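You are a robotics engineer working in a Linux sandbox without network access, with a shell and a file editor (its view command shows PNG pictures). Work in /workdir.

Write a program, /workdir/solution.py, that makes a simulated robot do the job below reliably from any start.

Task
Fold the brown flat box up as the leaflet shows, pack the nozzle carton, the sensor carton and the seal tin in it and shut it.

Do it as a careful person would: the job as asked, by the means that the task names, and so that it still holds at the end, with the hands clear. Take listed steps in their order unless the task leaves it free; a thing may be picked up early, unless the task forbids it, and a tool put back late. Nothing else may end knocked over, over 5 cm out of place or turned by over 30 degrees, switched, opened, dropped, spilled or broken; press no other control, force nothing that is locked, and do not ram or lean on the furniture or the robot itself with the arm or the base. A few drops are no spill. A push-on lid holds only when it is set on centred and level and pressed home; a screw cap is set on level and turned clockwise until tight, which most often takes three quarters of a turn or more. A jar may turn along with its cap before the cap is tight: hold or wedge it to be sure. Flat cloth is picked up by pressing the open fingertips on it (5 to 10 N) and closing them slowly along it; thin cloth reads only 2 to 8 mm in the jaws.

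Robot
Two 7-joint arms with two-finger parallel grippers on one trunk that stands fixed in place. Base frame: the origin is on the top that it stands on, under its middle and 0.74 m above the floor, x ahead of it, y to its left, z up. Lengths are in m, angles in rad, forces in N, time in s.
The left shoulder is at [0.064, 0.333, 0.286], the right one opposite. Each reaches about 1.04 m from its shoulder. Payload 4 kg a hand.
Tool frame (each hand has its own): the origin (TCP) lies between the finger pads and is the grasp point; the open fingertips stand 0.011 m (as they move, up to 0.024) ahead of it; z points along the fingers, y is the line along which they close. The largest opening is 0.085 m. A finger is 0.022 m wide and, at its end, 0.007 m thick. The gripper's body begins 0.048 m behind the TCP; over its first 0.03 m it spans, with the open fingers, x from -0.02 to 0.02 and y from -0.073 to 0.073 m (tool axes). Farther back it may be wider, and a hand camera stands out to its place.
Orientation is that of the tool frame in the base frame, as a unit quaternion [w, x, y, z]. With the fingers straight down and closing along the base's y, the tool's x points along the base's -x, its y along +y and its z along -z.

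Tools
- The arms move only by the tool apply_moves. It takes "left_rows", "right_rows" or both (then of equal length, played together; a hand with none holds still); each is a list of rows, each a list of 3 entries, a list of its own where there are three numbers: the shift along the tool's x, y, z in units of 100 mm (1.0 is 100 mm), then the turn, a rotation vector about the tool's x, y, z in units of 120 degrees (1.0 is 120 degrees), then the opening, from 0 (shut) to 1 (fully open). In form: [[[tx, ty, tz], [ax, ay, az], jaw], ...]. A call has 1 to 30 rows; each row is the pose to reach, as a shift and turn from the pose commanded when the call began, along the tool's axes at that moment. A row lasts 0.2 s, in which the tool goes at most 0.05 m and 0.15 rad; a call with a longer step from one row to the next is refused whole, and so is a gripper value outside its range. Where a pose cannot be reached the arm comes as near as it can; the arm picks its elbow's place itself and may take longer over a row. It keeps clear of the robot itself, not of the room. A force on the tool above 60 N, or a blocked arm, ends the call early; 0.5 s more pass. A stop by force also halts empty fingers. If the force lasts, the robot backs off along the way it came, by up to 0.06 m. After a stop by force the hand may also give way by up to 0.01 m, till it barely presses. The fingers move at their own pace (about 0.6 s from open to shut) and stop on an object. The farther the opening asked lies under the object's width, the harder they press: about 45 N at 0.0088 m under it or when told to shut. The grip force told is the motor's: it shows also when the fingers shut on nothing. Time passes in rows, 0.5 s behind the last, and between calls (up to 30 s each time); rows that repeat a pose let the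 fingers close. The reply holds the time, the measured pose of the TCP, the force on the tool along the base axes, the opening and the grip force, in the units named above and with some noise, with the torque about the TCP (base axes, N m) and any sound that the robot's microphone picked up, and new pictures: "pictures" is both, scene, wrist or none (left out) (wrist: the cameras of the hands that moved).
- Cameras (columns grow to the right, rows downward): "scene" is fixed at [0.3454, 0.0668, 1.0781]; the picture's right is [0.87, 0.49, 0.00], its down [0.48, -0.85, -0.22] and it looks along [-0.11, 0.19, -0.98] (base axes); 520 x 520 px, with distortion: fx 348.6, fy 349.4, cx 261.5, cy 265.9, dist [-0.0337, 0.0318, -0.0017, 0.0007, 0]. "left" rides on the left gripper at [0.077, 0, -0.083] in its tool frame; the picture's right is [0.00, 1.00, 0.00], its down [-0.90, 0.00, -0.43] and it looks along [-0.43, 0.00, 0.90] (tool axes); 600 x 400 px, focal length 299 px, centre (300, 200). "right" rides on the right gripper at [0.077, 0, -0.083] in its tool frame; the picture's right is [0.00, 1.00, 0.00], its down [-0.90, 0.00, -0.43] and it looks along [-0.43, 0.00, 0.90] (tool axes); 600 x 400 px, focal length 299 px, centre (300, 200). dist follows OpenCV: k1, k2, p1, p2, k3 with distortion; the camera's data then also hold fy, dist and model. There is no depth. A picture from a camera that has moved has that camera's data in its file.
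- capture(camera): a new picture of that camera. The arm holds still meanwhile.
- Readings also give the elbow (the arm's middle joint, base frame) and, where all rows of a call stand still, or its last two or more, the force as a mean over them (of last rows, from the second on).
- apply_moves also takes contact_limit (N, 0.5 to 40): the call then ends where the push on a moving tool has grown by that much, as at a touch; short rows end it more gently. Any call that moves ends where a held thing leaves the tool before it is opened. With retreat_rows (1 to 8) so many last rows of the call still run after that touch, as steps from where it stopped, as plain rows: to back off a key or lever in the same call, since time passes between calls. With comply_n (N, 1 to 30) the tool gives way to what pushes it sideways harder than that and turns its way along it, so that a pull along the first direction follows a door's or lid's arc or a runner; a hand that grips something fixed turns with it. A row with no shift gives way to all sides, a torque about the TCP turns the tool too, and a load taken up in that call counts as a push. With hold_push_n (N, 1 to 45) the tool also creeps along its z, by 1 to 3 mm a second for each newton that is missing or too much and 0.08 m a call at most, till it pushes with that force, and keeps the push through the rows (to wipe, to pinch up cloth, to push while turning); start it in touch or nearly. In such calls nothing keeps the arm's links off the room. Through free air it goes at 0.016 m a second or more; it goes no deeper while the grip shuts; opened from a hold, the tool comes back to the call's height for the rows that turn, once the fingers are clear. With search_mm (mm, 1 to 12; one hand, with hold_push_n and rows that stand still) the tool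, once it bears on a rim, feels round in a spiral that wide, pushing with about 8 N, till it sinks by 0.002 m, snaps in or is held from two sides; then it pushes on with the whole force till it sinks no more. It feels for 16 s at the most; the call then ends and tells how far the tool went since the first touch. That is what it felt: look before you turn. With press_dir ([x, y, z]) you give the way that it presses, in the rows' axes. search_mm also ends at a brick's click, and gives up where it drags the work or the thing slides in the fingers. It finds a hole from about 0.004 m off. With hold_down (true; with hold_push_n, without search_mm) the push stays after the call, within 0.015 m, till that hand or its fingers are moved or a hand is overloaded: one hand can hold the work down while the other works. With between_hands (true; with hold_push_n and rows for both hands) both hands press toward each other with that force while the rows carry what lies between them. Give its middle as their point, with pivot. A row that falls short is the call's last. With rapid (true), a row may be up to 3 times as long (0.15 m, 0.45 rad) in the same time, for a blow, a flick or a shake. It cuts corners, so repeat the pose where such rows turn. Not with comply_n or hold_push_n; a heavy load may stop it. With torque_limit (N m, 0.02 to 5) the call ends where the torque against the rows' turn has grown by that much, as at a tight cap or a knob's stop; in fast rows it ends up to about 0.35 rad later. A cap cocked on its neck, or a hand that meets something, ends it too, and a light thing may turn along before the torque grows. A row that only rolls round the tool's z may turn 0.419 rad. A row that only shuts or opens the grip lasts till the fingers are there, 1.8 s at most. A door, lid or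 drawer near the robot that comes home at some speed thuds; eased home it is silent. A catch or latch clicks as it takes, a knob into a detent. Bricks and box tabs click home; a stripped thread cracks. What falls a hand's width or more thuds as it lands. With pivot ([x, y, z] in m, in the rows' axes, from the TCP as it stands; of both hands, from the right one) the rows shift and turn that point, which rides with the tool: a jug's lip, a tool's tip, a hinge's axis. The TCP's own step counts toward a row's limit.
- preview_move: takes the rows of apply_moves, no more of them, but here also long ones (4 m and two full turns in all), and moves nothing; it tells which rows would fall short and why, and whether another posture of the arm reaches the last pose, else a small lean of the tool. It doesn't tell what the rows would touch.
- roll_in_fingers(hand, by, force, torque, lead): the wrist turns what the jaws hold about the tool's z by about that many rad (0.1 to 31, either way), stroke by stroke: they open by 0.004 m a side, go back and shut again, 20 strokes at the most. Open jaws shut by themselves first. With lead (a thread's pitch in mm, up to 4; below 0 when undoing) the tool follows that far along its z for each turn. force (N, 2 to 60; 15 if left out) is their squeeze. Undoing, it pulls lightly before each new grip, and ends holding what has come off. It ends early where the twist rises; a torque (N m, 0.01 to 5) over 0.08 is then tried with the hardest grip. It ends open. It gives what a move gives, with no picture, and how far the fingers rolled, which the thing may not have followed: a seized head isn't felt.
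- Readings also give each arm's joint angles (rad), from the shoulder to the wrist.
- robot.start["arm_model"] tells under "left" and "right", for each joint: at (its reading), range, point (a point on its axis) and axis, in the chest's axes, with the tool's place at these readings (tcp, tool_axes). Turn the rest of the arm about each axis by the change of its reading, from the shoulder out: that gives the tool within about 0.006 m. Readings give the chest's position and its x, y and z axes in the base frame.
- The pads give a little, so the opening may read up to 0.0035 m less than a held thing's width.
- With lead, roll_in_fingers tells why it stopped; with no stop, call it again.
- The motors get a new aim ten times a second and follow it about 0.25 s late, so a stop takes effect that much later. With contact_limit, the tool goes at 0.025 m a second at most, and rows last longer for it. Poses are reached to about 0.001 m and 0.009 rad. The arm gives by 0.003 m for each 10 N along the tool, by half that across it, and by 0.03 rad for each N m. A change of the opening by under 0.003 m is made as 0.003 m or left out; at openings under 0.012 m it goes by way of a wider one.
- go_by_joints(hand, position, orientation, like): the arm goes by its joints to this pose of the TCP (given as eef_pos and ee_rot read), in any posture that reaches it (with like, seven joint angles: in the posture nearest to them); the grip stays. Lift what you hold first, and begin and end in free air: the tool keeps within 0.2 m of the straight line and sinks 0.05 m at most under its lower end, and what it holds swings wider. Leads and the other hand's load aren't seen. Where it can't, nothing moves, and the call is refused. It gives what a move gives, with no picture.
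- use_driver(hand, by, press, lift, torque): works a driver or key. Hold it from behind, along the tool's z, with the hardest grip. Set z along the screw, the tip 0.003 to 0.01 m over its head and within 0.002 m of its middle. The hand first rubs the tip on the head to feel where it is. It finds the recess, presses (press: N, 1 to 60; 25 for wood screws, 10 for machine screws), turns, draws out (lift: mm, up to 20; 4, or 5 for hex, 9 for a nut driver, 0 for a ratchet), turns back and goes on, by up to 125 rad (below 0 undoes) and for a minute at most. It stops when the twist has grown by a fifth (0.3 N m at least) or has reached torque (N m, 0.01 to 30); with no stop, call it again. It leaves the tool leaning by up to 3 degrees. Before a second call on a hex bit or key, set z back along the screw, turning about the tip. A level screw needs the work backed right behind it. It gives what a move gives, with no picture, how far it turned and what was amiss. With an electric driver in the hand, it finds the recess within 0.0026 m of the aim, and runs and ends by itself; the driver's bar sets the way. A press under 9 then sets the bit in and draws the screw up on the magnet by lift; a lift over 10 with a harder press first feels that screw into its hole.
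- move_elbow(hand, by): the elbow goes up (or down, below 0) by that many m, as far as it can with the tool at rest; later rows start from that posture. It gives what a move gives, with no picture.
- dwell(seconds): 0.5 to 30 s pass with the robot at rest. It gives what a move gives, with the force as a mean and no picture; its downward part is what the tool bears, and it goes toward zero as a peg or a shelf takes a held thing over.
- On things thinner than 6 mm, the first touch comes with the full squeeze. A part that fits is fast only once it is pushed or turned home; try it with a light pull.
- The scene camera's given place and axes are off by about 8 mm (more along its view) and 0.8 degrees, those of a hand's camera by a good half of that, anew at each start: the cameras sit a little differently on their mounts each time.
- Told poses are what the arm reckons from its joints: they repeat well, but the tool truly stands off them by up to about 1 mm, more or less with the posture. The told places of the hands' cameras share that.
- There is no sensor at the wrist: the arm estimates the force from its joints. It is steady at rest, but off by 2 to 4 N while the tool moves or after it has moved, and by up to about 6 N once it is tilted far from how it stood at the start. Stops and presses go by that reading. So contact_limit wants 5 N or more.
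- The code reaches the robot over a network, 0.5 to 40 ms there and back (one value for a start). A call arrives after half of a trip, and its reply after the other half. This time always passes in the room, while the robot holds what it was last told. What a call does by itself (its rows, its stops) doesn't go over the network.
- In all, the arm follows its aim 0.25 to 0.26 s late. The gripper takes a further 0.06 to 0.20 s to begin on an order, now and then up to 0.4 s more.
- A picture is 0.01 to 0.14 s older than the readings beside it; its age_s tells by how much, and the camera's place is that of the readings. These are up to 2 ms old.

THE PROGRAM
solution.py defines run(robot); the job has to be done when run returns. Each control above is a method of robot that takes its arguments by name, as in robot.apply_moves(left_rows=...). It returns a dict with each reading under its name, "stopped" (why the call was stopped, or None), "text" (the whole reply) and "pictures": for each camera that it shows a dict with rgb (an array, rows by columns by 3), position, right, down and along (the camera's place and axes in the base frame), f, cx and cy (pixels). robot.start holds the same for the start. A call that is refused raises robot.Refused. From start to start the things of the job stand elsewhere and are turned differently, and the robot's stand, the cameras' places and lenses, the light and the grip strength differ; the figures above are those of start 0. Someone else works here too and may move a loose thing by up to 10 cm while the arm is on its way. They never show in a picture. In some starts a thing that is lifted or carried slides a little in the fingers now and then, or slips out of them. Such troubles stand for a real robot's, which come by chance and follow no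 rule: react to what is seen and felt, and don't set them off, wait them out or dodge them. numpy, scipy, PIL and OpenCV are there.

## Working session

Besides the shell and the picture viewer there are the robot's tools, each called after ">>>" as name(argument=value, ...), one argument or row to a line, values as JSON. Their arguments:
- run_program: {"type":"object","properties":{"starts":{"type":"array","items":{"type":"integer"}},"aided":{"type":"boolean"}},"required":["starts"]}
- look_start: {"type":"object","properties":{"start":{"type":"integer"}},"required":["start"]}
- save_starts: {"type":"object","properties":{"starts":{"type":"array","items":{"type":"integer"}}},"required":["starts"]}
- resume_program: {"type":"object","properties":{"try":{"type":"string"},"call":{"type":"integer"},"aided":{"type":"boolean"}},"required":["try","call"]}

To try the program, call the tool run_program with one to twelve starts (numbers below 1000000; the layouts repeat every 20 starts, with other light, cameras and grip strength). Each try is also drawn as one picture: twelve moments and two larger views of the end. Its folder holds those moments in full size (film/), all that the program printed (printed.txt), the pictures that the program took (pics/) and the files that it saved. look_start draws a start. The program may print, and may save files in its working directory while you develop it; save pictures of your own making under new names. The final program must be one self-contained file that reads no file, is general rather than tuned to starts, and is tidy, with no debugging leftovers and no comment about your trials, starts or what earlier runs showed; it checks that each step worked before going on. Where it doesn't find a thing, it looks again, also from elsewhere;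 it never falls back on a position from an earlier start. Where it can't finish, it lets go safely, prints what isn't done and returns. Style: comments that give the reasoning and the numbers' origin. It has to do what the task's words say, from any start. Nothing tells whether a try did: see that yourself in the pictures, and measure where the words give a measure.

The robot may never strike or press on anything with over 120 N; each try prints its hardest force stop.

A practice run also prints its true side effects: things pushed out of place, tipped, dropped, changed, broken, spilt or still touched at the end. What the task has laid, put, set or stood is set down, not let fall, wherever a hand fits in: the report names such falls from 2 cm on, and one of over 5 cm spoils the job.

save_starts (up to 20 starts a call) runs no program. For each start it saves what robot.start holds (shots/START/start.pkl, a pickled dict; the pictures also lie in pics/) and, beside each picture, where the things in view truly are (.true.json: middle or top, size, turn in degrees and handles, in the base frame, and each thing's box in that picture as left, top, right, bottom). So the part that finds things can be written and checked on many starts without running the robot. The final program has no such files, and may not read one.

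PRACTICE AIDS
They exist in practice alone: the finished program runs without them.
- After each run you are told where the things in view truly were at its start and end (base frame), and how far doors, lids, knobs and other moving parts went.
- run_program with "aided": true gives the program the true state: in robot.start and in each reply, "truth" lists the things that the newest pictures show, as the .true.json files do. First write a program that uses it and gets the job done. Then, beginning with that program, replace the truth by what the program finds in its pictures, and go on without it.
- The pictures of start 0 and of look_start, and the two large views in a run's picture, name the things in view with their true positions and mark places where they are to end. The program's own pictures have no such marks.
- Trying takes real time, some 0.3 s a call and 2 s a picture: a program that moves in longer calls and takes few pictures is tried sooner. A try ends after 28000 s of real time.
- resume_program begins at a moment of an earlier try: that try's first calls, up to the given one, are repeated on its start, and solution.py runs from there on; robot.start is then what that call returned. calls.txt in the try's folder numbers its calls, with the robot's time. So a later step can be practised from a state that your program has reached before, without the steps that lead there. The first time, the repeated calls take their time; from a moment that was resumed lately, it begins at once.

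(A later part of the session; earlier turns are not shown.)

```bash
cd /workdir && cat src/c_plan.py
```

```text
# ---------------------------------------------------------------------------------------------
# Strokes: what a hand does to the card, in the box's frame. Each comes in many variants (spot,
# roll, lean), since the arm bases, the mast and the leaflet leave room for only some of them.
# ---------------------------------------------------------------------------------------------

Stroke = namedtuple("Stroke", "ways R cost")  # ways: (TCP, opening, step a row)

PAUSE = (0, 0, 0)  # the hand rests until the arm, which lags, has caught up
BITE = 0.009  # the finger is sent this far past a cut edge; the arm gives, and pushes with about 12 N
PRESS = 0.011  # the holding hand is sent this far under the card's face, for 20 to 30 N
AT_EDGE = 4  # so many ways of a lift lead up to the push on the edge
WALL = 0.0492  # the walls' height, from crease to crease
HOLD_GAP = 0.06  # two fingertips this far apart keep the blank from turning


def fingertip_path(crease, outward, track, R):
    """TCP ways that lead the shut fingers' lower leading corner along (out from the crease, height, step)."""
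    to_tcp = -tip(0) * R[:, 2] + outward * PAD + Z * FINGER * abs(R[2, 1])
    ways = []
    for out, height, step in track:
        ways.append((crease * [1, 1, 0] + outward * out + Z * height + to_tcp if step else ways[-1][0], 0.0, step))
    return ways


def lift_track(length, bite=BITE):
    """Flat card offers only its cut edge. Friction there carries it up to 45 degrees; then it rides on the finger."""
    track = [(length + 0.008, 0.07, 0.045), (length + 0.008, 0.008, 0.016), (length + 0.008, -0.0015, 0.005),
             (length - bite, -0.0015, 0.0035)]
    for angle in rad([6, 12, 18, 25, 32, 40, 48]):
        step = 0.0017 if angle < 0.35 else 0.0032
        track.append(((length - BITE) * np.cos(angle), (length - BITE / 2) * np.sin(angle) - 0.001, step * max(1, length / 0.06)))
    return track


def face_track(radius, angles):
    """Where the outer face of a panel lies, that far from its crease, at these folds."""
    return [(radius * np.cos(a) + CARD / 2 * np.sin(a), radius * np.sin(a) + CARD / 2 * (1 - np.cos(a)), 0.007)
            for a in rad(angles)]


def pushes(name, spots, track):
    """The narrow side of the fingers leads: it is flat right down to the bench, which their back is not."""
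    panel = PANELS[name]
    along = np.abs(np.cross(panel.outward, Z))
    strokes = []
    for spot, side, lean in product(spots, (1, -1), (0, 10, -10, 20, -20)):
        R = downward(panel.outward * side, 0, lean)
        ways = fingertip_path(panel.crease + along * spot, panel.outward, track, R)
        strokes.append(Stroke(ways, R, 0.0003 * abs(lean) + 0.03 * abs(spot)))
    return strokes


def flap_strokes(name, length, spots, until, flat):
    """Brings a panel up, bends it on to until, and follows it back so that it doesn't flick."""
    over = list(np.linspace(90, until, 8))
    if flat:
        track = lift_track(length)
    else:
        track = [(length + 0.008, 0.07, 0.045), (length + 0.008, 0.006, 0.016)] + face_track(0.73 * length, [20, 45, 70])
    track += face_track(0.73 * length, over) + [PAUSE] + face_track(0.73 * length, over[-2::-2] + [80])
    return pushes(name, spots, track + [(track[-1][0], 0.07, 0.015), (track[0][0], 0.07, 0.03)])


def front_strokes(side):
    """A push on the far edge would buckle the creases beyond the front wall, so they are lifted by a side edge."""
    strokes = []
    for camera, lean in product((1, -1), (0, 10, -10, 20, -20)):
        R = downward(X * camera, 0, lean)
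        ways = fingertip_path(np.array([0, -0.170, 0]), side * X, lift_track(0.0816, 0.007)[:AT_EDGE], R)
        start, at_edge = ways[0][0], ways[-1][0]
        ways += [(at_edge + 0.092 * np.array([0, 1 - np.cos(a), np.sin(a)]), 0.0, 0.003 + a / 200)
                 for a in rad([4, 10, 18, 26, 34, 42, 50, 58, 48, 38, 30])]
        ways += [(ways[-1][0] + side * X * 0.015, 0.0, 0.008), (start, 0.0, 0.03)]
        strokes.append(Stroke(ways, R, 0.0003 * abs(lean)))
    return strokes


def on_inner_wall(front, top, inner, radius):
    """The y and z of a point on the inner wall's outer face."""
    R, t = panel_frames({"front": front, "top": top, "inner": inner})["inner"]
    return (R @ (PANELS["inner"].crease - Y * radius - Z * CARD / 2) + t)[1:]


def roll_strokes(front, top, inner):
    """One finger stands the front wall up and lays the inner wall over the ears; then both pinch it home.

    All creases yield at about the same torque. The front wall's has the longest lever and folds
    first, as long as the finger rises faster than the far edge; then the wall top's, till it lies
    on the ears; then the inner wall's."""
    top, inner = max(top, 7), max(inner, 6)
    states = [(f, top, inner) for f in np.linspace(front - 12, 90, 9)]
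    bends = [b for b in (30, 50, 70, 85, 100, 115, 130, 142, 152) if b > top + inner]
    states += [(90, min(b - max(inner, 12), 97), max(b - 97, inner, 12)) for b in bends]
    track = []
    for state in states:
        slope = sum(state)
        y, z = on_inner_wall(*state, np.interp(slope, [120, 180, 181], [0.033, 0.042, 0.035]))
        if slope < 90:
            y, z = on_inner_wall(*state, WALL) - [0, 0.016]
        # Past the level it is the pad that pushes, no longer the finger's back; the outer finger closes in.
        pad = y - FINGER * (slope <= 180)
        track.append((pad, z, 0.06 if slope < 185 else pad + 0.083 + np.interp(slope, [190, 240], [0.012, 0.002]), 0.006))
    (pad, z, gap, _), (_, low, _, _) = track[0], track[-1]
    track = [(pad - 0.004, 0.115, gap, 0.045), (pad - 0.004, z, gap, 0.02)] + track[1:]
    track += [(-0.0845 + gap, low, gap, 0.003) for gap in (0.022, 0.018, 0.014)]
    strokes = []
    for spot, camera, lean in product((0, -0.04, 0.04), (X, -X), (0, 10, -10, 20, -20)):
        R = downward(camera, lean)
        ways = [(np.array([spot, pad - gap / 2, z + PAD * abs(R[2, 0])]) - tip(gap) * R[:, 2], gap, step)
                for pad, z, gap, step in track]
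        pinch = ways[-1][0] * [1, 0, 1] - Y * 0.0782
        ways += [(pinch, 0.0, 0.003), (pinch, 0.0, 0.003), (pinch, 0.035, 0.003), (pinch + Z * 0.08, 0.035, 0.02)]
        strokes.append(Stroke(ways, R, 0.0003 * abs(lean) + 0.03 * abs(spot)))
    return strokes


def ear_strokes(name, until):
    """The inner finger walks the ear round and crimps it against the side wall, which the outer finger backs."""
    side, outward = SIGN[name[-1]] * X, PANELS[name].outward
    crease = side * 0.0865 + outward * 0.078 + Z * 0.022
    strokes = []
    for camera, lean_x, lean_y in product((Y, -Y), (0, 12, -12, 22, -22), (0, 10, -10, 18, -18)):
        R = downward(camera, lean_x, lean_y)
        across = R[:, 1] * np.sign(R[:, 1] @ side)
        # The corners of a pad, at the finger's end and level with the wall's upper edge.
        pad = np.array([x * R[:, 0] - up * R[:, 2] for x, up in product((-PAD, PAD), (0, 0.027))])
        finger = np.vstack([pad, pad - across * FINGER])
        round_ = []
        for a in rad(np.linspace(until, -55, 19)):
            ear, face = outward * np.cos(a) - side * np.sin(a), side * np.cos(a) + outward * np.sin(a)
            inner = 0.039 * ear + (CARD / 2 - (finger @ face).min()) * face
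            slack = np.interp(a, rad([100, 140]), [0.009, 0])  # the outer finger has to pass the wall's end first
            gap = max(0.014, (CARD / 2 + slack - inner @ side - (pad @ side).min()) / (across @ side))
            round_.append((crease + inner + across * gap / 2 - tip(gap) * R[:, 2], gap, 0.009))
        ways = round_[:0:-1] + round_[:8]
        (first, gap, _), (last, wide, _) = ways[0], ways[-1]
        above = Z * 0.06
        ways = [(first + above, gap, 0.04), (first, gap, 0.012), *ways[1:19], (*ways[18][:2], 0), *ways[19:], (last + above, wide, 0.015), (first + above, gap, 0.03)]
        strokes.append(Stroke(ways, R, 0.0002 * abs(lean_x) + 0.0003 * abs(lean_y)))
    return strokes


def holds(x_range, y_range, obstacles, rows=4):
    """Both fingertips pressed on the card within these bounds, clear of the card that stands or will rise."""
    tree, balls = cKDTree(obstacles), tool_balls(HOLD_GAP)
    strokes = []
    for roll, lean in product(rad(np.arange(0, 360, 45)), (0, 12, -12, 24, -24)):
        R = downward(heading(roll), lean)
        spread = np.abs(R[:2, 1]) * (HOLD_GAP + FINGER) / 2
        for x, y in product(np.linspace(x_range[0] + spread[0], x_range[1] - spread[0], 4),
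                            np.linspace(y_range[0] + spread[1], y_range[1] - spread[1], rows)):
            p = np.array([x, y, CARD + PAD * abs(R[2, 0])]) - tip(HOLD_GAP) * R[:, 2]
            column = np.vstack([p + Z * up + balls[:, :3] @ R.T for up in (0, 0.02, 0.04)])
            if (tree.query(column)[0] - np.tile(balls[:, 3], 3)).min() > 0.005:
                ways = [(p + Z * 0.06, HOLD_GAP, 0.045), (p + Z * 0.005, HOLD_GAP, 0.015), (p - Z * PRESS, HOLD_GAP, 0.004)]
                strokes.append(Stroke(ways, R, 0.0002 * abs(lean)))
    return strokes


def swept(angles, name, folds):
    """The card that stands, and the room that one panel passes through."""
    return raised(np.vstack([card_points({**angles, name: fold}) for fold in folds]))


# ---------------------------------------------------------------------------------------------
# Choosing among the variants. A margin is the least room left, in m.
# ---------------------------------------------------------------------------------------------

ROOMY = 0.02  # more room than this counts for nothing
ITEM_HEIGHT = 0.02
ITEMS = {"nozzle carton": (0.075, 0.044), "sensor carton": (0.085, 0.034), "seal tin": (0.051, 0.051)}


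class Room:
    """What stands on the bench besides the box."""

    def __init__(self):
        self.leaflet = None  # middle of its front edge, and the way in which it leans back
        self.bench = None  # x from, x to, y from, y to
        self.items = {}  # name: place

    def on_bench(self, points):
        """How far the points lie inside the bench's edges."""
        x0, x1, y0, y1 = self.bench
        return np.minimum(points[..., :2] - [x0, y0], [x1, y1] - points[..., :2]).min(axis=-1)

    def robot_distance(self, points):
        """To the arm bases and the mast, which leans back by 1 in 4; all are about 0.1 across."""
        x, y, z = np.moveaxis(points, -1, 0)
        bases = np.maximum(np.hypot(x - 0.06, np.abs(y) - 0.33), z - 0.3)
        return np.minimum(bases, np.hypot(x + 0.25 * z, y)) - 0.05

    def leaflet_distance(self, points):
        """It is 0.42 wide, 0.193 deep and 0.265 tall, and its face slopes back by 0.52 in 1."""
        depth, across, z = np.moveaxis(unplaced(self.leaflet, points), -1, 0)
        return np.maximum.reduce([np.abs(across) - 0.21, (0.52 * z - depth) / 1.127, z - 0.265, depth - 0.193])

    def item_distance(self, points, name):
        local = np.abs(unplaced(self.items[name], points)) - [*np.array(ITEMS[name]) / 2, ITEM_HEIGHT]
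        return local.max(axis=-1)

    def hand_distance(self, points, items):
        # The robot's own guard keeps 0.008 more. The pegboard stands beyond the limits in x, before or behind.
        x = points[..., 0]
        return np.minimum.reduce([self.robot_distance(points) - 0.008, self.leaflet_distance(points), 0.56 - x, x + 0.27]
                                 + [self.item_distance(points, name) for name in items])


class Variants:
    """The variants of a stroke, with the room that each takes up on its way, and down and up from travel height."""

    def __init__(self, strokes):
        self.strokes = strokes
        self.cost = np.array([s.cost for s in strokes])
        self.camera = np.array([s.R[:, 0] for s in strokes])
        self.spot = np.array([s.ways[len(s.ways) // 2][0] for s in strokes])
        balls, wrists = [], []
        for ways, R, _ in strokes:
            poses = [ways[i][:2] for i in self._telling(ways=strokes[0].ways)]
            poses += [(np.array([p[0], p[1], z]), gap) for p, gap, _ in (ways[0], ways[-1])[:1 + (len(ways) > 3)]
                      for z in (0.16, 0.24, HIGH)]
            balls.append(np.vstack([np.column_stack([p + tool_balls(gap)[:, :3] @ R.T, tool_balls(gap)[:, 3]])
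                                    for p, gap in poses]))
            wrists.append([p - WRIST * R[:, 2] for p, _ in poses])
        self.balls, self.wrists = np.array(balls), np.array(wrists)

    @staticmethod
    def _telling(ways):
        chosen = [0]
        for i, (p, _, _) in enumerate(ways):
            if min(np.linalg.norm(p - ways[j][0]) for j in chosen) > 0.025:
                chosen.append(i)
        lowest = int(np.argmin([p[2] for p, _, _ in ways]))
        return sorted({*chosen, lowest})

    def reach(self, hand, place):
        """The elbow folds till the wrist is 0.245 from the shoulder; the last joint ends with the camera toward it."""
        arm = placed(place, self.wrists) - SHOULDER[hand]
        distance = np.linalg.norm(arm, axis=-1)
        facing = np.einsum("kni,ki->kn", unit(arm[..., :2]), unit(self.camera @ rot(Z * place[2]).T[:, :2]))
        margins = [(np.hypot(arm[..., 0], arm[..., 1]) - 0.24) / 2, (0.72 - distance) / 2, (facing + 0.9) / 10]
        return np.minimum.reduce(margins).min(axis=1)

    def margins(self, hand, place, room, items):
        margin = np.minimum(self.reach(hand, place), ROOMY)
        able = margin > 0
        balls = self.balls[able]
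        margin[able] = np.minimum(
            margin[able], (room.hand_distance(placed(place, balls[..., :3]), items) - balls[..., 3]).min(axis=1, initial=1))
        return margin


def to_segment(points, start, ends):
    """Distances on the bench plan from points (j, n, 2) to the segments from start to ends (k, 2), least over n."""
    way = ends - start
    offset = points - start
    along = np.clip(offset @ way.T / (way ** 2).sum(-1), 0, 1)
    return np.linalg.norm(offset[:, :, None] - along[..., None] * way, axis=-1).min(axis=1)


Plan = namedtuple("Plan", "score margin hand stroke hold")


class Fold:
    """A stroke of one hand while the other holds the box down."""

    def __init__(self, strokes, holding, push, obstacles, lever_limit=0.04):
        self.work, self.hold, self.edge, self.obstacles = Variants(strokes), Variants(holding), push, obstacles
        still = self.hold.balls[:, :len(tool_balls(0)) * 2]
        self.apart = np.array([self._apart(balls, still) for balls in self.work.balls])
        self.cost = self.work.cost[:, None] + self.hold.cost
        self.pressed = np.array([[s.ways[-1][0] + s.R @ [0, side * HOLD_GAP / 2, tip(HOLD_GAP)] for side in (1, -1)]
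                                 for s in holding])
        if push is not None:
            self.feet = np.array([s.ways[AT_EDGE - 2][0] + tip(0) * s.R[:, 2] for s in strokes])
            # A push that passes the holding fingers far off would turn the blank under them.
            lever = np.abs((self.work.spot[:, None] - self.hold.spot) @ np.cross(push, Z))
            self.cost = self.cost + 0.05 * lever + np.maximum(lever - lever_limit, 0)

    @staticmethod
    def _apart(moving, still):
        moving = moving[moving[:, 3] > 0.015]
        still = still[:, still[0, :, 3] > 0.015]
        square = (still[..., :3] ** 2).sum(-1)[..., None] + (moving[:, :3] ** 2).sum(-1) - 2 * still[..., :3] @ moving[:, :3].T
        return (np.sqrt(np.maximum(square, 0)) - still[..., 3:] - moving[:, 3]).min(axis=(1, 2))

    def plan(self, place, room, items):
        best = Plan(-1, -1, None, None, None)
        for hand in HANDS:
            other = OTHER[hand]
            work = self.work.margins(hand, place, room, items)
            if self.edge is not None:
                # The fingertip presses on the bench. Just off the bench it would catch on that edge, not the card's.
                inside = room.on_bench(placed(place, self.feet))
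                work[(inside < -0.004) & (inside > -0.036)] = -1
            j = np.flatnonzero(work > 0)
            if not len(j):
                continue
            hold = self.hold.margins(other, place, room, items)
            k = np.flatnonzero((hold > 0) & (room.on_bench(placed(place, self.pressed)).min(axis=1) > 0.004))
            if not len(k):
                continue
            # The forearms run from the wrists toward their bases, and may neither cross nor pass the other wrist.
            moving = placed(place, self.work.wrists[j])[..., :2]
            still = placed(place, self.hold.wrists[k, 0])[:, :2]
            forearms = np.minimum(to_segment(moving, SHOULDER[other][:2], still),
                                  to_segment(still[:, None], SHOULDER[hand][:2], moving[:, 0]).T) - 0.115
            forearms[np.sign(SHOULDER[hand][1]) * (moving[:, :1, 1] - still[:, 1]) < -0.09] = -1
            margin = np.minimum.reduce([self.apart[np.ix_(j, k)], forearms, np.minimum(work[j, None], hold[k])])
            score = np.where(margin > 0, margin - self.cost[np.ix_(j, k)], -1)
            a, b = np.unravel_index(np.argmax(score), score.shape)
            if score[a, b] > best.score:
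                best = Plan(score[a, b], margin[a, b], hand, self.work.strokes[j[a]], self.hold.strokes[k[b]])
        return best


BASE = (-0.072, 0.072), (-0.066, 0.066)  # where fingertips are well on the base
LID = (-0.068, 0.068), (0.145, 0.27)


SIDE_TO = 162
EAR_TO = 165
SIDES = ("side+", "side-")
EARS = ("front ear+", "front ear-", "back ear+", "back ear-")
FRONT_EDGES = ("front+", "front-")
LID_PARTS = ("wing+", "wing-", "flap")
TRAY = {**dict.fromkeys(SIDES + ("front", "top", "inner"), 90), **dict.fromkeys(EARS, 80)}


@lru_cache(None)
def fold_for(name, flat=True):
    """The fold that brings this panel up, whichever of its fellows stand already."""
    outward = PANELS[name].outward if name in PANELS else None
    walls = dict.fromkeys(SIDES, 86)
    ears = {**walls, **dict.fromkeys(EARS, 85)}
    if name in SIDES:
        obstacles = swept(walls, name, range(15, 165, 15))
        strokes = flap_strokes(name, 0.0492, (0, -0.03, 0.03, -0.06, 0.06), SIDE_TO, flat)
        return Fold(strokes, holds(*BASE, obstacles), outward if flat else None, swept({}, name, range(15, 165, 15)))
    if name in EARS:
        obstacles = swept(ears, name, range(0, 180, 15))
        return Fold(ear_strokes(name, EAR_TO), holds(BASE[0], sorted(outward[1] * np.array([0.06, -0.18])), obstacles, 6), None, swept(walls, name, (-30, 0, 30, 60)))
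    if name in FRONT_EDGES:
        obstacles = swept(ears, "front", range(15, 75, 10))
        return Fold(front_strokes(SIGN[name[-1]]), holds(*BASE, obstacles, 5), SIGN[name[-1]] * X, obstacles, 0.125)
    obstacles = swept({**TRAY, **dict.fromkeys(LID_PARTS, 90)}, name, range(15, 180, 15))
    if name == "flap":
        strokes = flap_strokes(name, 0.0406, (0, -0.025, 0.025, -0.05, 0.05), 164, flat)
    else:
        strokes = flap_strokes(name, 0.0413, (0.014, -0.012, 0.04), 164, flat)
    return Fold(strokes, holds(*LID, obstacles), outward if flat else None, swept(TRAY, name, range(15, 105, 15)))


@lru_cache(None)
def roll_for(front, top, inner):
    ears = {**dict.fromkeys(SIDES, 86), **dict.fromkeys(EARS, 85)}
    obstacles = np.vstack([swept(ears, "front", range(30, 105, 15)), swept({**ears, "front": 90}, "top", range(30, 180, 30))])
    return Fold(roll_strokes(front, top, inner), holds(BASE[0], (0, 0.115), obstacles, 5), None, obstacles)


@lru_cache(None)
def pinches(name):
    """Grips on a standing side wall, by which the box is slid."""
    strokes = []
    for spot, side, lean in product((0, -0.04, 0.04), (1, -1), (0, 15, -15, 30, -30)):
        R = downward(Y * side, lean)
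        p = np.array([SIGN[name[-1]] * 0.0865, spot, 0.026 + PAD * abs(R[2, 0])]) - tip(0) * R[:, 2]
        strokes.append(Stroke([(p + Z * 0.06, 0.04, 0.04), (p, 0.04, 0.012)], R, 0.0002 * abs(lean) + 0.05 * abs(spot)))
    return Variants(strokes)


def card_margin(points, place, room, items):
    """Room round the card. Flat card slips under the rims of the arm bases and the mast; standing card does not."""
    points = placed(place, points)
    margins = [room.robot_distance(raised(points)).min(initial=1), room.leaflet_distance(points).min(),
               room.on_bench(placed(place, PANELS["base"].outline)).min() + 0.005]
    return min(margins + [room.item_distance(points, name).min() for name in items])


def between(a, b, fraction):
    return np.array(a) + fraction * np.array([b[0] - a[0], b[1] - a[1], wrap(b[2] - a[2])])


def plan_slide(walls, points, start, end, room, items):
    """The hand and the grip that can slide the box from start to end, if any."""
    stages = [between(start, end, f) for f in np.linspace(0, 1, 7)]
    at_start = card_margin(points, start, room, items)
    if min(card_margin(points, place, room, items) for place in stages[1:]) < min(0.004, at_start - 0.001):
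        return None
    best = Plan(-1, -1, None, None, None)
    for wall, hand in product(walls, HANDS):
        variants = pinches(wall)
        margin = np.min([variants.margins(hand, place, room, items) for place in stages], axis=0)
        score = np.where(margin > 0.003, margin - variants.cost, -1)
        if score.max() > best.score:
            best = Plan(score.max(), margin[score.argmax()], hand, variants.strokes[score.argmax()], None)
    return best if best.hand else None
```

```bash
cd /workdir && cat src/d_job.py dev/aided.py dev/lidlib.py dev/t17.py dev/t16.py
```

```text
# ---------------------------------------------------------------------------------------------
# The job
# ---------------------------------------------------------------------------------------------

GOOD = 0.003  # a plan with this score is worth taking without moving the box first


class Job:
    def __init__(self, robot):
        self.robot = robot
        self.arms = Arms(robot)
        self.room = Room()
        self.place = None
        self.angles = {}

    def start(self):
        for hand in HANDS:
            self.arms.rise(hand)
        for hand in sorted(HANDS, key=lambda h: -abs(self.arms.p[h][1])):
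            self.arms.park(hand)
            self.arms.elbow_up(hand)

    def in_world(self, stroke, place=None):
        place = self.place if place is None else place
        return [(placed(place, p), gap, step) for p, gap, step in stroke.ways], rot(Z * place[2]) @ stroke.R

    def hover(self, hand, stroke, place=None):
        ways, R = self.in_world(stroke, place)
        p, gap, _ = ways[0]
        self.arms.rise(hand)
        self.arms.swing(hand, np.array([p[0], p[1], HIGH]), R, gap)

    def perform(self, hand, stroke, place=None, **options):
        return self.arms.follow(hand, *self.in_world(stroke, place), **options)

    def fold_for(self, name):
        if name == "inner":
            return roll_for(*(max(round(self.angles.get(n, 0)), low) for n, low in (("front", 22), ("top", 0), ("inner", 0))))
        return fold_for(name, self.angles.get(name, 0) < 15)

    def plan_fold(self, name, place):
        fold, items = self.fold_for(name), list(self.room.items)
        room_for_card = card_margin(fold.obstacles, place, self.room, items)
        if room_for_card < 0.002:
            return Plan(-1, -1, None, None, None)
        return fold.plan(place, self.room, items)

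    def hold_down(self, hand, stroke):
        """Presses with about 28 N. The arm's stiffness varies with its posture, from 2 to 3 N a mm."""
        arms = self.arms
        self.hover(hand, stroke)
        free = arms.force(hand)[2]
        self.perform(hand, stroke)
        missing = 28 - (arms.force(hand)[2] - free)
        log("   hold force", arms.force(hand), free, "give %.4f" % (arms.measured(hand)[0] - arms.p[hand])[2])
        if missing > 20:
            raise Snag("the holding hand found no card")
        if missing > 3:
            arms.go(hand, arms.p[hand] - Z * missing / 2400, step=0.004)

    def lift(self, hand, stroke, outward):
        """Feels where the cut edge is, by how far the arm gives, and makes the stroke from there."""
        arms = self.arms
        ways, R = self.in_world(stroke)
        outward = rot(Z * self.place[2]) @ outward
        arms.follow(hand, ways[:AT_EDGE], R)
        shift = np.zeros(3)
        bite = (ways[AT_EDGE - 2][0] - ways[AT_EDGE - 1][0]) @ outward - 0.008
        for _ in range(3):
            give = (arms.measured(hand)[0] - arms.p[hand]) @ outward
            log("   give %.4f" % give, arms.force(hand))
            # A sixth of the bite goes into the pads and the blank's creep.
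            shift += outward * (1.2 * give - bite)
            if give > 0.003:
                return arms.follow(hand, [(p + shift, gap, step) for p, gap, step in ways[AT_EDGE - 1:]], R)
            arms.go(hand, ways[AT_EDGE - 1][0] + shift, step=0.003)
        raise Snag("the finger found no edge")

    def fold(self, name, plan):
        hand, holder = plan.hand, OTHER[plan.hand]
        log("fold", name, hand, "score %.4f margin %.4f" % plan[:2], "lean", plan.stroke.R[:, 2].round(2), plan.hold.R[:, 2].round(2), "hold", plan.hold.ways[-1][0].round(3), "at", plan.stroke.ways[2 % len(plan.stroke.ways)][0].round(3))
        self.arms.park(hand)
        self.hold_down(holder, plan.hold)
        self.hover(hand, plan.stroke)
        self.watch(name, True)
        if name == "inner":
            trace(self, hand, *self.in_world(plan.stroke), names=('front', 'top', 'inner', 'front ear+', 'front ear-', 'side+', 'side-'))
        elif self.fold_for(name).edge is None:
            self.perform(hand, plan.stroke)
        else:
            self.lift(hand, plan.stroke, self.fold_for(name).edge)
        self.watch(name, False)
        self.arms.park(hand)
        self.arms.rise(holder)
        self.look(holder)

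    def slide(self, plan, end):
        hand, arms = plan.hand, self.arms
        log("slide", np.round(self.place, 3), "->", np.round(end, 3), hand, plan.score)
        arms.park(OTHER[hand])
        self.hover(hand, plan.stroke)
        self.perform(hand, plan.stroke)
        arms.grip(hand, 0.0)
        if not 0.0005 < arms.opening(hand) < 0.008:
            log("opening", arms.opening(hand))
        p, R = plan.stroke.ways[-1][0], plan.stroke.R
        count = int(np.hypot(*np.subtract(end, self.place)[:2]) / 0.012 + abs(wrap(end[2] - self.place[2])) / 0.05) + 2
        stages = [between(self.place, end, f) for f in np.arange(1, count + 1) / count]
        arms.play(hand, [(placed(place, p), rot(Z * place[2]) @ R, 0.0) for place in stages], carrying=True)
        arms.grip(hand, 0.04)
        arms.rise(hand)
        self.place = np.array(end)
        self.look(hand)

    def move_for(self, names, later):
        """Slides the box to where one of these folds can be made, and as many as may be of those that follow."""
        items = list(self.room.items)
        points = card_points(self.angles)
        walls = [name for name in SIDES if self.angles.get(name, 0) > 60]
        square = np.round(self.place[2] / np.pi) * np.pi
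        found = []
        for x, y, turn in product(np.arange(0.06, 0.29, 0.015), np.arange(-0.25, 0.26, 0.025), rad([0, 12, -12])):
            place = np.array([x, y, square + turn])
            if card_margin(points, place, self.room, items) < 0.008:
                continue
            scores = [self.plan_fold(name, place).score for name in names]
            if max(scores) < -0.02:
                continue
            worth = max(scores) + sum(0.01 for s in scores if s > GOOD + 0.003)
            if min(scores) > GOOD:
                for name in later:
                    if self.plan_fold(name, place).score > GOOD + 0.003:
                        worth += 0.004
            found.append((worth - 0.02 * np.hypot(x - self.place[0], y - self.place[1]) - 0.005 * abs(turn), place))
        for _, place in sorted(found, key=lambda f: -f[0])[:60]:
            plan = plan_slide(walls, points, self.place, place, self.room, items)
            if plan:
                return self.slide(plan, place)
        raise GiveUp("no room to fold the " + " or ".join(names))

    def fold_all(self, names, later=()):
        names = list(names)
        moved = False
        while names:
            plans = {name: self.plan_fold(name, self.place) for name in names}
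            name = max(plans, key=lambda n: plans[n].score)
            stuck = moved or not any(self.angles.get(side, 0) > 60 for side in SIDES)
            if plans[name].score > GOOD or (stuck and plans[name].hand):
                self.fold(name, plans[name])
                names.remove(name)
                moved = False
            else:
                self.move_for(names, later)
                moved = True


import time
T0 = time.time()
def log(*a): print('[%3.0f]' % (time.time() - T0), *a, flush=True)
np.set_printoptions(precision=4, suppress=True, linewidth=200)
NAMES = {'right side': 'side+', 'left side': 'side-', 'right front ear': 'front ear+', 'left front ear': 'front ear-', 'right back ear': 'back ear+', 'left back ear': 'back ear-',
         'front wall': 'front', 'wall top': 'top', 'inner wall': 'inner', 'back wall': 'back', 'lid': 'lid', 'right lid wing': 'wing+', 'left lid wing': 'wing-', 'lid flap': 'flap'}
def read_truth(rep):
    place, angles, items, leaflet = None, {}, {}, None
    T = {t['name'].replace('brown flat box', 'box').replace('box ', ''): t for t in rep.get('truth') or []}
    for n, t in T.items():
        if n in NAMES: angles[NAMES[n]] = t['now']
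        if n in ITEMS: items[n] = np.array([*t['centre'][:2], rad(t['yaw'])])
        if n == 'leaflet':
            a = rad(t['yaw'] + 90); leaflet = np.array([*(np.array(t['centre'][:2]) - 0.0965 * heading(a)[:2]), a])
    if 'box' in T:
        t = T['box']; A = [np.zeros(2)]; B = [np.array(t['centre'][:2])]
        fr = panel_frames(angles)
        for n, k in NAMES.items():
            if n in T and (PANELS[k].parent == 'base' or PANELS[k].parent in angles and k in ('lid', 'top') or (k in ('flap', 'wing+', 'wing-') and 'lid' in angles and 'back' in angles)):
                R, s = fr[k]; A.append((R @ PANELS[k].crease + s)[:2]); B.append(np.array(T[n]['pivot'][:2]))
        A, B = np.array(A), np.array(B); yaw = rad(t['yaw'])
        if len(A) > 2:
            a, b = A - A.mean(0), B - B.mean(0)
            yaw += np.clip(wrap(np.arctan2((a[:, 0] * b[:, 1] - a[:, 1] * b[:, 0]).sum(), (a * b).sum()) - yaw), -rad(0.5), rad(0.5))
        c = B.mean(0) - (rot(Z * yaw)[:2, :2] @ A.mean(0))
        place = np.array([*c, yaw])
        if t.get('tilt'): log('   TILT', t['tilt'])
    return place, angles, items, leaflet
def fmt(angles): return ' '.join('%s=%.0f' % (k.replace(' ', '_'), v) for k, v in sorted(angles.items()) if abs(v) > 1.5)

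def view_pose(eye, target, camera_side):
    along = unit(np.asarray(target, float) - eye)
    down = -np.asarray(camera_side, float); down = unit(down - along * (down @ along))
    a = rad(13); Ct = np.column_stack([[0, 1, 0], [-np.cos(a), 0, -np.sin(a)], [-np.sin(a), 0, np.cos(a)]])
    R = np.column_stack([np.cross(down, along), down, along]) @ Ct.T
    return np.asarray(eye) - R @ np.array([0.077, 0, -0.083]), R

class Aided(Job):
    def take(self, rep):
        place, angles, items, leaflet = read_truth(rep)
        if place is not None: self.place = place
        self.angles.update(angles); self.room.items.update(items)
        if leaflet is not None: self.room.leaflet = leaflet
        return angles
    watched = ()
    def __init__(self, robot):
        super().__init__(robot); self.arms.on_pause = self.on_pause; self.name = ''
    def on_pause(self, hand):
        a = self.arms
        log('   pause #%d' % self.robot.n, unplaced(self.place, a.measured(hand)[0]), 'give', a.measured(hand)[0] - a.p[hand], a.force(hand), a.opening(hand), a.sounds)
        if any(w == self.name for w in self.peeked): self.peek('', hand)
    peeked = ()
    def watch(self, name, on):
        self.name = name
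        on = on and any(w in name for w in self.watched)
        self.arms.batch = 5 if on else 30; self.robot.loud = on
    def peek(self, tag, hand=None):
        seen = {}
        for c in ('left', 'right', 'scene'):
            if c == 'scene' or self.arms.p[c][2] < 0.3: seen.update(read_truth(self.robot.capture(camera=c))[1])
        log('   peek #%d' % self.robot.n, tag, fmt(seen))
    def look(self, hand):
        self.arms.park(OTHER[hand]); self.arms.rise(hand)
        c = placed(self.place, [0, 0.06, 0])
        R = downward(X); p = np.array([max(c[0] + 0.03, 0.25), c[1], HIGH])
        if np.hypot(*(p - SHOULDER[hand])[:2]) < 0.26: p[0] = 0.32
        self.arms.swing(hand, p, R)
        self.take(self.robot.capture(camera=hand))
        log('   look #%d t=%.0f' % (self.robot.n, self.arms.reading['time']), self.place, fmt(self.angles), self.arms.sounds); self.arms.sounds = ''

class Timed:
    def __init__(s, r): s.r = r; s.start = r.start; s.Refused = r.Refused; s.t = r.start['time']; s.n = 0; s.loud = False
    def __getattr__(s, k):
        f = getattr(s.r, k)
        def g(**kw):
            t = time.time(); rep = f(**kw); s.n += 1
            rows = kw.get('left_rows') or kw.get('right_rows') or []
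            h = 'left' if 'left_rows' in kw else 'right'
            if s.loud and 'time' in rep:
                log('      #%d' % s.n, k, h if rows else '', len(rows), 'sim %.1f real %.1f' % (rep['time'] - s.t, time.time() - t), rep.get(h + '_eef_pos') if rows else '', rep.get(h + '_contact_force') if rows else '', rep.get(h + '_finger_gap') if rows else '')
            for line in rep['text'].split('\n'):
                if 'out of reach' in line or 'heard' in line or 'stopped' in line: log('   !! #%d' % s.n, line[:230])
            s.t = rep.get('time', s.t)
            return rep
        return g

def trace(job, hand, ways, R, names=('front', 'top', 'inner'), cams=None, extra=False):
    a = job.arms
    for p, gap, step in ways:
        a.go(hand, p, R, gap, step or 0.04)
        seen = {}
        for c in cams or (hand,):
            seen.update(read_truth(job.robot.capture(camera=c))[1])
        m = a.measured(hand)[0]
        log('  #%d' % job.robot.n, unplaced(job.place, m), 'give', ((m - a.p[hand]) * 1000).round(1), a.force(hand), a.opening(hand), ' '.join('%s=%s' % (n, round(seen[n]) if n in seen else '?') for n in names), a.sounds)
        a.sounds = ''
def resumed(robot, bench=(-0.3, 0.36, -0.6, 0.6), leaflet=(-0.1, 0, np.pi)):
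    robot = Timed(robot)
    job = Aided(robot)
    job.room.leaflet = leaflet; job.room.bench = bench
    for c in ('scene', 'right', 'left'): job.take(robot.capture(camera=c))
    log(job.place, fmt(job.angles))
    return job
def W(job, p, R): return placed(job.place, p), rot(Z * job.place[2]) @ R
def seen_all(job, cams=('left', 'right', 'scene')):
    seen = {}
    for c in cams: seen.update(read_truth(job.robot.capture(camera=c))[1])
    return seen
def rep(job, hand, tag='', cams=('left', 'right', 'scene')):
    a = job.arms; s = seen_all(job, cams); m = a.measured(hand)[0]
    log('  #%d' % job.robot.n, tag, unplaced(job.place, m), 'give', ((m - a.p[hand]) * 1000).round(1), a.force(hand), ' '.join('%s=%s' % (n, round(s[n]) if n in s else '?') for n in ('back', 'lid', 'flap', 'wing+', 'wing-', 'back ear+')), a.sounds); a.sounds = ''
def wall_hold(job, hand, out=18):
    arms = job.arms
    R = rot(X * rad(out)) @ downward(X, 14)
    p = np.array([0.02, -0.079, 0.052]) - tip(0) * R[:, 2] - R[:, 1] * FINGER * np.sign(-R[2, 1]) - R[:, 0] * PAD * np.sign(-R[2, 0])
    p, R = W(job, p, R)
    arms.rise(hand); arms.swing(hand, np.array([p[0], p[1], HIGH]), R, 0.0)
    arms.go(hand, p + Z * 0.006); arms.go(hand, p - Z * 0.006, step=0.004)
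    log('hold', arms.force(hand))
def pinch_lift(job, hand):
    arms = job.arms
    R0 = downward(X * 0 + Y); p0 = np.array([0.0815, 0.215, 0.015 + tip(0)])
    p, R = W(job, p0, R0)
    R0 = downward(-Y); p, R = W(job, p0, R0)
    arms.rise(hand); arms.swing(hand, np.array([p[0], p[1], HIGH]), R, 0.03)
    arms.go(hand, p + Z * 0.05); arms.go(hand, p, step=0.015); arms.grip(hand, 0.0)
    c = PANELS['back'].crease
    pose = lambda a: (*W(job, c + rot(X * rad(a)) @ (p0 - c), rot(X * rad(a)) @ R0), 0.0)
    arms.play(hand, [pose(a) for a in range(3, 43, 3)], carrying=True); rep(job, hand, 'lifted')
    arms.play(hand, [pose(a) for a in range(39, 20, -3)], carrying=True)
    arms.grip(hand, 0.03); arms.go(hand, arms.p[hand] - arms.R[hand][:, 2] * 0.05, step=0.015); rep(job, hand, 'let go')
    arms.rise(hand)
def on_lid(back, lid, radius):
    R, t = panel_frames({'back': back, 'lid': lid})['lid']
    return R @ (PANELS['lid'].crease + Y * radius - Z * CARD / 2) + t
def sweep_pose(job, back, lid, radius=0.135, down=0):
    R = downward(X)
    q = on_lid(back, lid, 0.1545) - Z * 0.016 if back + lid < 90 else on_lid(back, lid, radius)
    return (*W(job, q + Y * FINGER + Z * (tip(0) - down), R), 0.0)
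def run(robot):
    job = resumed(robot); arms = job.arms
    arms.park('left'); wall_hold(job, 'right')
    pinch_lift(job, 'left')
    hand = 'left'
    p, R, _ = sweep_pose(job, 7, 2)
    arms.swing(hand, np.array([p[0], p[1] + 0.005, HIGH]), R, 0.0); arms.go(hand, p + Y * 0.005)
    for b, l in [(15, 3), (25, 4), (35, 5), (45, 6), (55, 6), (65, 6), (75, 6), (83, 6), (90, 10), (90, 20), (90, 30), (90, 40)]:
        arms.go(hand, *sweep_pose(job, b, l), step=0.008)
        if b in (25, 55, 75) or l in (10, 30, 40): rep(job, hand, (b, l))
    arms.go('right', arms.p['right'] - arms.R['right'][:, 2] * 0.03 - Y * 0.02, step=0.01)
    arms.go('right', arms.p['right'] - Y * 0.05 + Z * 0.02)
    rep(job, hand, 'holder off')
    for l in (50, 60, 68, 73, 78, 83, 87, 90):
        arms.go(hand, *sweep_pose(job, 90, l), step=0.006); rep(job, hand, (90, l))
    arms.go(hand, *sweep_pose(job, 90, 90, down=0.004), step=0.003); rep(job, hand, 'pressed')
    job.robot.dwell(seconds=8)
    arms.go(hand, arms.p[hand] + Z * 0.08, step=0.005); rep(job, hand, 'free')
    job.robot.dwell(seconds=5); rep(job, hand, 'later')
def run(robot):
    job = resumed(robot); arms = job.arms
    # seat the tabs
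    hand = 'right'; arms.park('left')
    R = rot(Z * job.place[2]) @ downward(X)
    p = placed(job.place, [0, -0.077, 0.054 + tip(0)])
    arms.rise(hand); arms.swing(hand, np.array([p[0], p[1], HIGH]), R, 0.0); arms.go(hand, p + Z * 0.01)
    trace(job, hand, [(p - Z * d, 0.0, 0.003) for d in (0, 0.004, 0.007, 0.010, 0.013, 0.016, -0.01)], R, names=('front', 'top', 'inner', 'side+'))
    arms.setting = 6
    job.look(hand)
    job.fold_all(LID_PARTS)
```

View /workdir/start0/pics/000_scene.png

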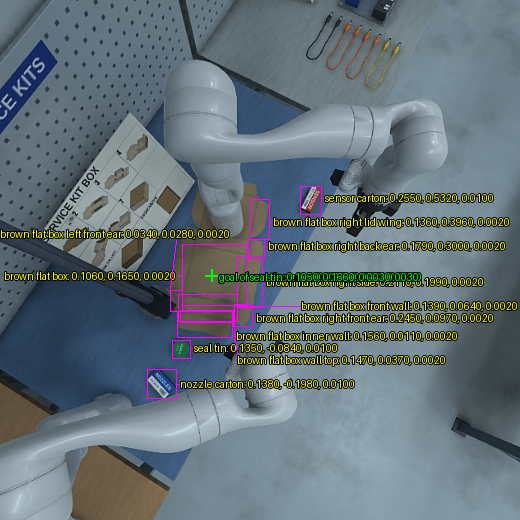

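```bash
cd /workdir && ls runs | tail -8 && ls runs/043_start2 runs/043_start2/film && cat runs/043_start2/printed.txt | tail -40; ls pics | head -30; nproc; free -g
```

```text
036_start2
037_start2
038_start2
039_start2
040_start2
041_start2
042_start2
043_start2
runs/043_start2:
calls.txt
film
film.png
pics
printed.txt
solution.py

runs/043_start2/film:
00_616s.png
01_634s.png
02_651s.png
03_659s.png
04_666s.png
05_670s.png
06_672s.png
07_675s.png
08_677s.png
09_679s.png
10_693s.png
11_698s.png
[  2] [ 0.2556 -0.0816 -0.0173] back_ear+=85 back_ear-=86 front=89 front_ear+=90 inner=85 side+=90 side-=90 top=94 wing+=97 wing-=93
[  8] hold [ 0.  -1.3  9.1]
[ 30]    TILT 2
[ 31]    TILT 2
[ 32]    TILT 2
[ 32]   #14 lifted [0.0815 0.157  0.12  ] give [0.1 1.3 1.3] [-0.8  3.  -2.7] back=34 lid=7 flap=94 wing+=90 wing-=93 back ear+=86 
[ 44]   #20 let go [0.082  0.1745 0.1315] give [ 0.5 -0.3  0.5] [ 0.1  0.  -1.8] back=6 lid=-2 flap=94 wing+=90 wing-=? back ear+=85 
[ 69]   #28 (25, 4) [-0.0003  0.2691  0.1045] give [-0.3  0.1  0.6] [-0.7  1.2 -0.8] back=? lid=-1 flap=94 wing+=90 wing-=93 back ear+=85 
[ 79]   #34 (55, 6) [-0.0001  0.1926  0.1849] give [-0.1 -0.4  0.7] [ 1.3 -0.2 -1.3] back=? lid=-1 flap=94 wing+=90 wing-=93 back ear+=85 
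[ 87]   #39 (75, 6) [-0.0004  0.1269  0.2095] give [-0.4  0.1  0.1] [-0.2  1.5 -0.4] back=7 lid=-1 flap=94 wing+=90 wing-=93 back ear+=85 
[ 94]   #44 (90, 10) [0.0001 0.0661 0.2083] give [ 0.1 -0.4  0.4] [ 1.3  0.8 -1.2] back=7 lid=-1 flap=94 wing+=90 wing-=93 back ear+=85 
[101]   #49 (90, 30) [0.0002 0.0232 0.1929] give [0.3 0.9 0.5] [-0.7 -0.6 -1.1] back=7 lid=-1 flap=94 wing+=90 wing-=93 back ear+=85 
[105]   #53 (90, 40) [-0.0002  0.0036  0.1795] give [-0.2  0.8  0.4] [-0.2 -0.1 -1.5] back=7 lid=-1 flap=94 wing+=90 wing-=93 back ear+=85 
[111]   #58 holder off [-0.0001  0.0038  0.1797] give [-0.1  1.   0.6] [-0.1 -0.1 -1.3] back=8 lid=-1 flap=94 wing+=90 wing-=93 back ear+=85 
[115]   #62 (90, 50) [-0.0002 -0.0136  0.1632] give [-0.2  0.4  0.6] [ 0.7 -1.6  0.6] back=8 lid=-1 flap=? wing+=90 wing-=93 back ear+=85 
[118]   #66 (90, 60) [-0.0005 -0.0271  0.1442] give [-0.5  0.6  0.7] [-0.8 -0.4 -0.1] back=8 lid=-1 flap=? wing+=90 wing-=93 back ear+=85 
[122]   #70 (90, 68) [-0.0007 -0.0352  0.1275] give [-0.7  0.9  0.8] [ 0.1 -0.4  0.3] back=8 lid=-1 flap=94 wing+=90 wing-=93 back ear+=85 
[126]   #74 (90, 73) [-0.0005 -0.0401  0.1168] give [-0.5  0.1  1.2] [-0.3 -1.9 -1.3] back=8 lid=-1 flap=94 wing+=90 wing-=93 back ear+=85 
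[130]   #78 (90, 78) [-0.     -0.0425  0.1051] give [-0.   0.8  0.9] [ 1.1 -1.7 -0.5] back=8 lid=-1 flap=94 wing+=90 wing-=93 back ear+=85 
[134]   #82 (90, 83) [-0.0004 -0.0448  0.0934] give [-0.4  0.5  0.8] [ 0.8  0.5 -0.7] back=8 lid=-1 flap=? wing+=90 wing-=93 back ear+=85 
[137]   #86 (90, 87) [-0.0003 -0.0457  0.084 ] give [-0.3  0.6  0.7] [0.9 0.5 0. ] back=8 lid=-1 flap=? wing+=90 wing-=93 back ear+=85 
[140]   #90 (90, 90) [-0.0005 -0.0461  0.0765] give [-0.4  0.4  0.3] [ 0.1 -0.2 -0.4] back=8 lid=-1 flap=? wing+=90 wing-=93 back ear+=85 
[144]   #94 pressed [-0.0002 -0.0462  0.0731] give [-0.1  0.3  0.9] [-0.9 -0.4  0.4] back=8 lid=-1 flap=? wing+=90 wing-=93 back ear+=85 
[156]   #99 free [-0.0003 -0.0461  0.1533] give [-0.2  0.4  1.1] [-0.3 -1.1 -2.3] back=8 lid=-1 flap=94 wing+=90 wing-=93 back ear+=85 
[163]   #103 later [-0.0003 -0.0461  0.1533] give [-0.2  0.4  1.1] [-0.3 -1.1 -2.3] back=8 lid=-1 flap=94 wing+=90 wing-=93 back ear+=85 
v1.png
2
               total        used        free      shared  buff/cache   available
Mem:               3           0           3           0           0           3
Swap:              0           0           0
```

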